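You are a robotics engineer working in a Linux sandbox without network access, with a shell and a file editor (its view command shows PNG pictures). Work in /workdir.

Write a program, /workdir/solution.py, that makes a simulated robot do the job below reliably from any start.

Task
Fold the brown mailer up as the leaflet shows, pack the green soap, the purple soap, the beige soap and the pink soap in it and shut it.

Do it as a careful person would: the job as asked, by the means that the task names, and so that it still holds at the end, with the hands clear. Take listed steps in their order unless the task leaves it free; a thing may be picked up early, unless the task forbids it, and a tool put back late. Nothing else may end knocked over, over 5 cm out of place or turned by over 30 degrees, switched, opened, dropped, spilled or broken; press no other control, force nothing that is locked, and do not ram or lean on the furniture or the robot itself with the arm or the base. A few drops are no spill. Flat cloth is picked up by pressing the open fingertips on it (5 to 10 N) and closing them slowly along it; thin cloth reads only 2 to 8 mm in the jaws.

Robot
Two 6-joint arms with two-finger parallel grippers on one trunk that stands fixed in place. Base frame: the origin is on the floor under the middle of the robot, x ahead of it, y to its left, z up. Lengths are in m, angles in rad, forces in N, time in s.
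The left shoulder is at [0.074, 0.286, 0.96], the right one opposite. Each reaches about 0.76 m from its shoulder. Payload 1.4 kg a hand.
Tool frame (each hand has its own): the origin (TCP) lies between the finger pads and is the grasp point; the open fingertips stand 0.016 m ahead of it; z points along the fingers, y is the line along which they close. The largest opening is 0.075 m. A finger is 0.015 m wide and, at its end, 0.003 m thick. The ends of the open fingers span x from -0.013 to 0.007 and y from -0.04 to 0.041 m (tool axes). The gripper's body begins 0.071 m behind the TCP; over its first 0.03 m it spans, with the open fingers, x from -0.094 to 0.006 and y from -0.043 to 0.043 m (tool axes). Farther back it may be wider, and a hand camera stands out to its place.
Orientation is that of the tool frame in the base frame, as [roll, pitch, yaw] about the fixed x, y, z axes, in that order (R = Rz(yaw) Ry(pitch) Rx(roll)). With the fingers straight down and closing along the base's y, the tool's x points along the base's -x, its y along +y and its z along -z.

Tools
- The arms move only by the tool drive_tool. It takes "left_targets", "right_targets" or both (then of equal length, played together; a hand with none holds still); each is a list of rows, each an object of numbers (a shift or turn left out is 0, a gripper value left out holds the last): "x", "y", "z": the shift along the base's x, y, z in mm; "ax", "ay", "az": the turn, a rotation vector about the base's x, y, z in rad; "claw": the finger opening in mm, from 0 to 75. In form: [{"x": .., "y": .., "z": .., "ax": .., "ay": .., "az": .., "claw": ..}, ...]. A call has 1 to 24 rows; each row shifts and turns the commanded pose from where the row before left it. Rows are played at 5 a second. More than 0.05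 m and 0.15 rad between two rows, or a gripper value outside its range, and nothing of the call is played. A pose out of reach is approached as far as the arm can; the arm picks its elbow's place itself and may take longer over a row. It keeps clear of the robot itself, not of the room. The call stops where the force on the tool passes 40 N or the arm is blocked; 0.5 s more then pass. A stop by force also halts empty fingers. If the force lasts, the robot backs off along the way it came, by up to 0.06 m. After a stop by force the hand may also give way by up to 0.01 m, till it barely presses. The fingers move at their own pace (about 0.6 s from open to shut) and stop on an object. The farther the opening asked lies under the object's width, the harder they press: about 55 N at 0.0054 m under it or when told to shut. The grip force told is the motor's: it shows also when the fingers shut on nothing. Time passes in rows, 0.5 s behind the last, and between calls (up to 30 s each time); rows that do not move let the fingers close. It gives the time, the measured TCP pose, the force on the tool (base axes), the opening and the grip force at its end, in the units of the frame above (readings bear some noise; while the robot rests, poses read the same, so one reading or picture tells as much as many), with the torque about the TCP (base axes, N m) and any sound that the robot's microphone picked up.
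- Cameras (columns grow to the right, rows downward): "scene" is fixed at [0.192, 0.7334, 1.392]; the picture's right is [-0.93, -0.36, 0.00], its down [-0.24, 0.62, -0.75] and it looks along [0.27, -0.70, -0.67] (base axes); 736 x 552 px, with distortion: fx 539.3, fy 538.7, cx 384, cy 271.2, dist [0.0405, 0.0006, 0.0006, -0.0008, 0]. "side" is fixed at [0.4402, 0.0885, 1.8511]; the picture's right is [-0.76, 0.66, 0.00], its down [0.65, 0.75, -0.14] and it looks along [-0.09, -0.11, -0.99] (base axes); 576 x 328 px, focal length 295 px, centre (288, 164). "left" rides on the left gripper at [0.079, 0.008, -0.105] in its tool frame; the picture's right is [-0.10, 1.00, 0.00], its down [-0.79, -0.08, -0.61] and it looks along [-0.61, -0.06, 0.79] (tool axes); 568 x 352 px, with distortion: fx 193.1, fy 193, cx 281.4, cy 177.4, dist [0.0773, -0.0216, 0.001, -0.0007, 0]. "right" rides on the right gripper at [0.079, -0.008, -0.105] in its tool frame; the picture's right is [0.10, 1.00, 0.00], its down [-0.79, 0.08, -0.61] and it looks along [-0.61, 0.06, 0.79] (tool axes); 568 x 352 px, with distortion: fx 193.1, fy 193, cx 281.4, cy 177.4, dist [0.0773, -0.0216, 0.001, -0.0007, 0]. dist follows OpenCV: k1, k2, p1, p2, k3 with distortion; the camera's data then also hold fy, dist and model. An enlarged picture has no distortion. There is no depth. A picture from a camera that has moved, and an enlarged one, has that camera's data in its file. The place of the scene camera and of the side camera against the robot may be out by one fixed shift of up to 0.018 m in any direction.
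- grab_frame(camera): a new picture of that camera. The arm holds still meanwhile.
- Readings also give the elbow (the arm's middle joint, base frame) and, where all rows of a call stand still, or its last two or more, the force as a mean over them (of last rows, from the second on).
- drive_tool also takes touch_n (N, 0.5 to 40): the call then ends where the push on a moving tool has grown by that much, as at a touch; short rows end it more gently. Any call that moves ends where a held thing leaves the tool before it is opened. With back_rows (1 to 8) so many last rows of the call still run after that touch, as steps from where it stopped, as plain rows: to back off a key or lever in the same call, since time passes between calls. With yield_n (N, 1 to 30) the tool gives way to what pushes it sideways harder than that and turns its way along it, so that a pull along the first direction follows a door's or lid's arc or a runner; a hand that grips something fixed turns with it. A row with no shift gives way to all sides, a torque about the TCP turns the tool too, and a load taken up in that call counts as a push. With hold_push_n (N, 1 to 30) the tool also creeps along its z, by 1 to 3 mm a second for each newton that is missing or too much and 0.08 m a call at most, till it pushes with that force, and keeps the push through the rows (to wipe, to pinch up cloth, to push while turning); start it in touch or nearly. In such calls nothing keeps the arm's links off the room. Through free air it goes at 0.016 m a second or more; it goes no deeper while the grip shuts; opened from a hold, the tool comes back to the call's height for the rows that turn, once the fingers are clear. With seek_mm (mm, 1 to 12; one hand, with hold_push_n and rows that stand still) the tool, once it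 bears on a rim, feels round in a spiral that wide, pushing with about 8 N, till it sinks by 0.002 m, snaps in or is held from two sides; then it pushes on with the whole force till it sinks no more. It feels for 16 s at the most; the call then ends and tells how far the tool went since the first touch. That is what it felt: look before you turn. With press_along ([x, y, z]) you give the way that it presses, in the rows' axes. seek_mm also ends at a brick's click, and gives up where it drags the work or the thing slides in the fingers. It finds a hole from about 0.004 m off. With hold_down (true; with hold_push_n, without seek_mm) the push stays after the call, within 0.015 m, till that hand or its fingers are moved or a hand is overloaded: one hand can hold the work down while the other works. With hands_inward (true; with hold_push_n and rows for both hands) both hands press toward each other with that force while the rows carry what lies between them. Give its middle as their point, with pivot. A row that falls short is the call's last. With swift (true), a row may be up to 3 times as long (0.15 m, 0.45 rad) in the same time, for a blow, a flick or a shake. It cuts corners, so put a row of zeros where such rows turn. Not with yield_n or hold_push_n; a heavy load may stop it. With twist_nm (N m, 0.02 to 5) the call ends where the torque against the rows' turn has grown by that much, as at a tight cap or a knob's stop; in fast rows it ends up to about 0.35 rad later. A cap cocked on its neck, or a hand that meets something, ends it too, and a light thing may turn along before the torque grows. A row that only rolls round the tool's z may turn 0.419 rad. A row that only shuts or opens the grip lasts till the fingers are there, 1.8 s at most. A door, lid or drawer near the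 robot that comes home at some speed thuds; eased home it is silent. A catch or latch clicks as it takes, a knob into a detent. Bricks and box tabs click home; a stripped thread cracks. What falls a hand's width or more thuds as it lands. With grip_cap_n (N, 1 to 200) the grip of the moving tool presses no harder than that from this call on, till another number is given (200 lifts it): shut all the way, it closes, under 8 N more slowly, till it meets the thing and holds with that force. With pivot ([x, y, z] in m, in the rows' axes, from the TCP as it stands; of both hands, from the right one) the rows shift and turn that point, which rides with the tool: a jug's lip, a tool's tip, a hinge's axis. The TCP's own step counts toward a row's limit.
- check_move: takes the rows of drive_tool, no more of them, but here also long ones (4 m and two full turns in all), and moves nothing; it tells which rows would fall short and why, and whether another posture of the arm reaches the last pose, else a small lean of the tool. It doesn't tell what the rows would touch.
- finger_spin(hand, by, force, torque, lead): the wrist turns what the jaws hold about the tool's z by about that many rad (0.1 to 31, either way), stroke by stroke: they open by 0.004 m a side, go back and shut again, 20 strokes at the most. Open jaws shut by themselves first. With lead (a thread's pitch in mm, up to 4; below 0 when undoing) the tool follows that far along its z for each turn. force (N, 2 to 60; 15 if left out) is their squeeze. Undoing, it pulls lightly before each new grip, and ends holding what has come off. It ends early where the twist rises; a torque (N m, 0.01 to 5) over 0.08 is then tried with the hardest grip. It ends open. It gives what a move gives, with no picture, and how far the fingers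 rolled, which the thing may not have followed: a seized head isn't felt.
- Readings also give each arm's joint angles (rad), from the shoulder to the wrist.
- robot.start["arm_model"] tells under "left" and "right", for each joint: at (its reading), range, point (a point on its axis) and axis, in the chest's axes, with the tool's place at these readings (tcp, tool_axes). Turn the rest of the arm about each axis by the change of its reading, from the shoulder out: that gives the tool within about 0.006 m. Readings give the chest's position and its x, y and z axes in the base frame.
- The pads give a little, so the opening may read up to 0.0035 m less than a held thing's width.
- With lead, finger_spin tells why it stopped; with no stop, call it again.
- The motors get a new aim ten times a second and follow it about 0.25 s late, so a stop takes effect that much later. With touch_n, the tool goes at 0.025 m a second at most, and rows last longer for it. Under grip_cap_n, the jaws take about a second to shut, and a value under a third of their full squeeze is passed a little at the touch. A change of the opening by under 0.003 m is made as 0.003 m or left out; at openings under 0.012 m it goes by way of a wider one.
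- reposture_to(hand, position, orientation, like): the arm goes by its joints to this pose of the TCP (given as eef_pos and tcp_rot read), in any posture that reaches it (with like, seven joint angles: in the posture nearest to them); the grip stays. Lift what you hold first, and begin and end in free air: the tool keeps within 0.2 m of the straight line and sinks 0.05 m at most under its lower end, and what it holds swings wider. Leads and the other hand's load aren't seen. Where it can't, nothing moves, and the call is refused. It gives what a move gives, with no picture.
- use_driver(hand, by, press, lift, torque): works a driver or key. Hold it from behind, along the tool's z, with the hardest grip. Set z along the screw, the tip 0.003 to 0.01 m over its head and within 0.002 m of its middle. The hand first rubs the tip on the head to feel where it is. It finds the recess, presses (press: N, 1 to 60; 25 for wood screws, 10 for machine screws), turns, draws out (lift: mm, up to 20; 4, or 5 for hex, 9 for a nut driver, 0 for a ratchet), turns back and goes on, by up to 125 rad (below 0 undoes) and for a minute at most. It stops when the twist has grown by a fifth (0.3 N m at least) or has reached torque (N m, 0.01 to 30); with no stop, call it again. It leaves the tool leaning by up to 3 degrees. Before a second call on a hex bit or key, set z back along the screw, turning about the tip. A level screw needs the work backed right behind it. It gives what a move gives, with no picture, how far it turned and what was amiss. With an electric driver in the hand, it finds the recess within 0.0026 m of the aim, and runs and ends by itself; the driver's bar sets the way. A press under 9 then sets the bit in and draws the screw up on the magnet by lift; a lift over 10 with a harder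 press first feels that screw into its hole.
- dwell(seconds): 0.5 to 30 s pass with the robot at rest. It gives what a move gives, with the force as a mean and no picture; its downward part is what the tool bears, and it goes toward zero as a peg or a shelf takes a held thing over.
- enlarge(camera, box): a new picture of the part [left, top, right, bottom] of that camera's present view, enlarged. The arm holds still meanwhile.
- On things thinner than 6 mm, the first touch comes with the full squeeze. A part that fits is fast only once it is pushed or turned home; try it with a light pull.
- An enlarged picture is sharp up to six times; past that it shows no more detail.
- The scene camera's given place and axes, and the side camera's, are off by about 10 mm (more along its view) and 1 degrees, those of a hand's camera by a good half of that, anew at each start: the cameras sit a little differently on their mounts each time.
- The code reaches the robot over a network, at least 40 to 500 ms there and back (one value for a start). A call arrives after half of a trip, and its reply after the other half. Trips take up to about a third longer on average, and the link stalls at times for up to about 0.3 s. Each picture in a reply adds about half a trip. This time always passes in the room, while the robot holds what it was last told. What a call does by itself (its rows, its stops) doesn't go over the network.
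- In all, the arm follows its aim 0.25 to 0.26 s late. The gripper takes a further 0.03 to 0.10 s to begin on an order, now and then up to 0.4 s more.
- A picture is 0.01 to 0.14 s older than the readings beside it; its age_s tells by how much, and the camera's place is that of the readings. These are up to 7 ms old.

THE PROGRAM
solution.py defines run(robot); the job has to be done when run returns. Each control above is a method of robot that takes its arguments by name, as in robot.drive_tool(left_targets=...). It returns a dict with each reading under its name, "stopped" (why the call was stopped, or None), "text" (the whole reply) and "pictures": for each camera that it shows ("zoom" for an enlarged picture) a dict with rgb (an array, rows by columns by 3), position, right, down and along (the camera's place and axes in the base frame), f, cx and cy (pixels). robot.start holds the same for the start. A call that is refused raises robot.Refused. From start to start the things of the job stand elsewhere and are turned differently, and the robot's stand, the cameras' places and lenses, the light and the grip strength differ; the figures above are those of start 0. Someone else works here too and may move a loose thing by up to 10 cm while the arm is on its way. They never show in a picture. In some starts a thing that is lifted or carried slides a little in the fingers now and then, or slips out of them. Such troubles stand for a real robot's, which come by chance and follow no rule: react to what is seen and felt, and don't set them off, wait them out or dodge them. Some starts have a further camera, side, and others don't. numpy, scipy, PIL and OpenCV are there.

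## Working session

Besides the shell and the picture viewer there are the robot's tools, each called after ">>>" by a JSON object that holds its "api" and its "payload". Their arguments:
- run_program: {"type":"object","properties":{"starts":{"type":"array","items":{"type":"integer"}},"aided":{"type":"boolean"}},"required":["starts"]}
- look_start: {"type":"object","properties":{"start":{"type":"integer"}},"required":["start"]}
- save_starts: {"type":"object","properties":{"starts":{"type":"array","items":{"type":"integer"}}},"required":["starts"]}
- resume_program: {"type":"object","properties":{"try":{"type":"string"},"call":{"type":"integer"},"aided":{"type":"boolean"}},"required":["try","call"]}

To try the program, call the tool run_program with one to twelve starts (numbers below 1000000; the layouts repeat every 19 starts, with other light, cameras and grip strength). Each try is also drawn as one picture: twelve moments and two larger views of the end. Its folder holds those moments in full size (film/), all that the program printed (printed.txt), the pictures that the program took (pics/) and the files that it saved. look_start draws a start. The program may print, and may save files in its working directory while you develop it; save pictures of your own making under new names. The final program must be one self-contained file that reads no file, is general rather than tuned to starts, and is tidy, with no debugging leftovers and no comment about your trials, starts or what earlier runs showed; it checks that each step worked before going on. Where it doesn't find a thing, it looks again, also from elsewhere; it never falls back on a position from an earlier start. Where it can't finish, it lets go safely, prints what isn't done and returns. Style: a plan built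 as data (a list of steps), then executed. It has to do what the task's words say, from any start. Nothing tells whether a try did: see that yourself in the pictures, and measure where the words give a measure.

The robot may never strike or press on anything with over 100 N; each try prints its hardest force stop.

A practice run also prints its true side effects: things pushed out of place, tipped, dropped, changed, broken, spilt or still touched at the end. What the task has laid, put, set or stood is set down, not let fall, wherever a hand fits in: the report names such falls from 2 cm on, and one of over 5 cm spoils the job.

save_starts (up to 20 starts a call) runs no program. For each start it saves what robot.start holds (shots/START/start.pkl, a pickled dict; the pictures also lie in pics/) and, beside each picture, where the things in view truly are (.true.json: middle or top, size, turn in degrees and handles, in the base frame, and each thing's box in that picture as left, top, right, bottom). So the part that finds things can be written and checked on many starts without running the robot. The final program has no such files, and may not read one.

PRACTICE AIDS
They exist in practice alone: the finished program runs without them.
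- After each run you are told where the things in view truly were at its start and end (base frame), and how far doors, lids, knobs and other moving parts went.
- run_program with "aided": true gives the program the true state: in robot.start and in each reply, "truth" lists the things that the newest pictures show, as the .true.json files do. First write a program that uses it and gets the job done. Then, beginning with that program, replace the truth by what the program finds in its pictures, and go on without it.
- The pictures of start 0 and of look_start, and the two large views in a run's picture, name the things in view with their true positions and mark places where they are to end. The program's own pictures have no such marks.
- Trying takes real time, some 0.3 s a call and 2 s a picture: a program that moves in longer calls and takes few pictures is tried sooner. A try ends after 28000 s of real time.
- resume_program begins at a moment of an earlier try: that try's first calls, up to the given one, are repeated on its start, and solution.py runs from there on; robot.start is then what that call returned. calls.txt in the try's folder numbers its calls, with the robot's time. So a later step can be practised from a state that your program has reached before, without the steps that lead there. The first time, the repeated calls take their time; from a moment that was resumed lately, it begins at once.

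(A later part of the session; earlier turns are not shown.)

View /tmp/m.png

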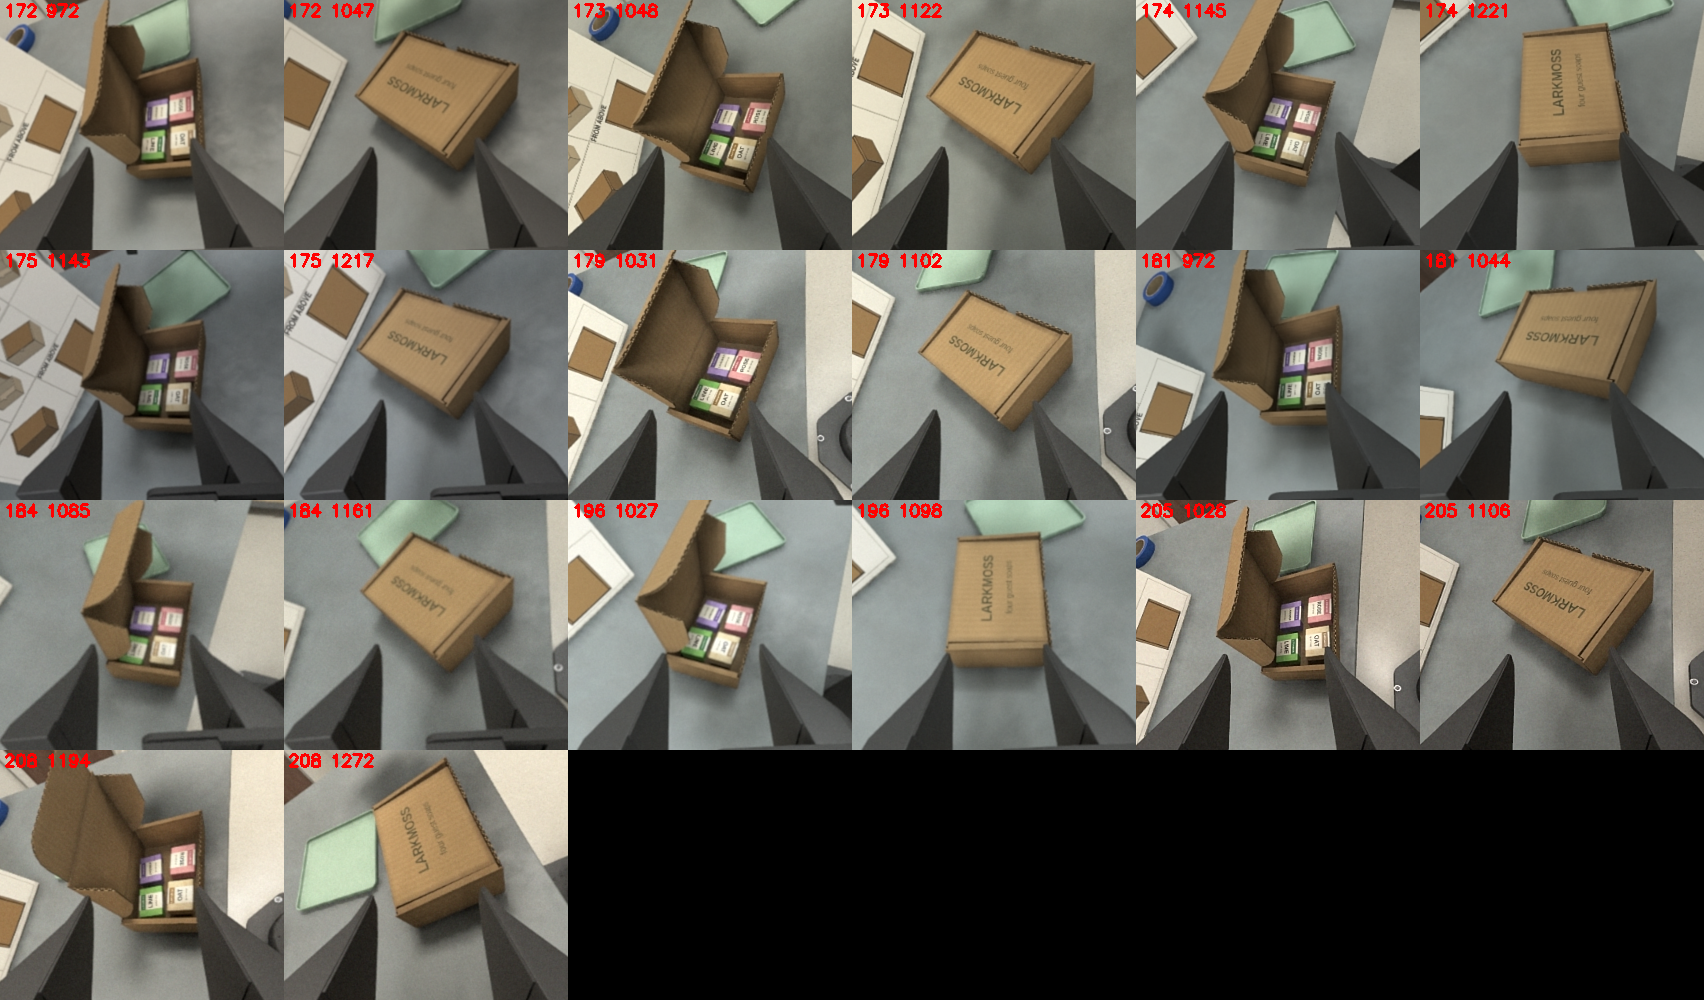

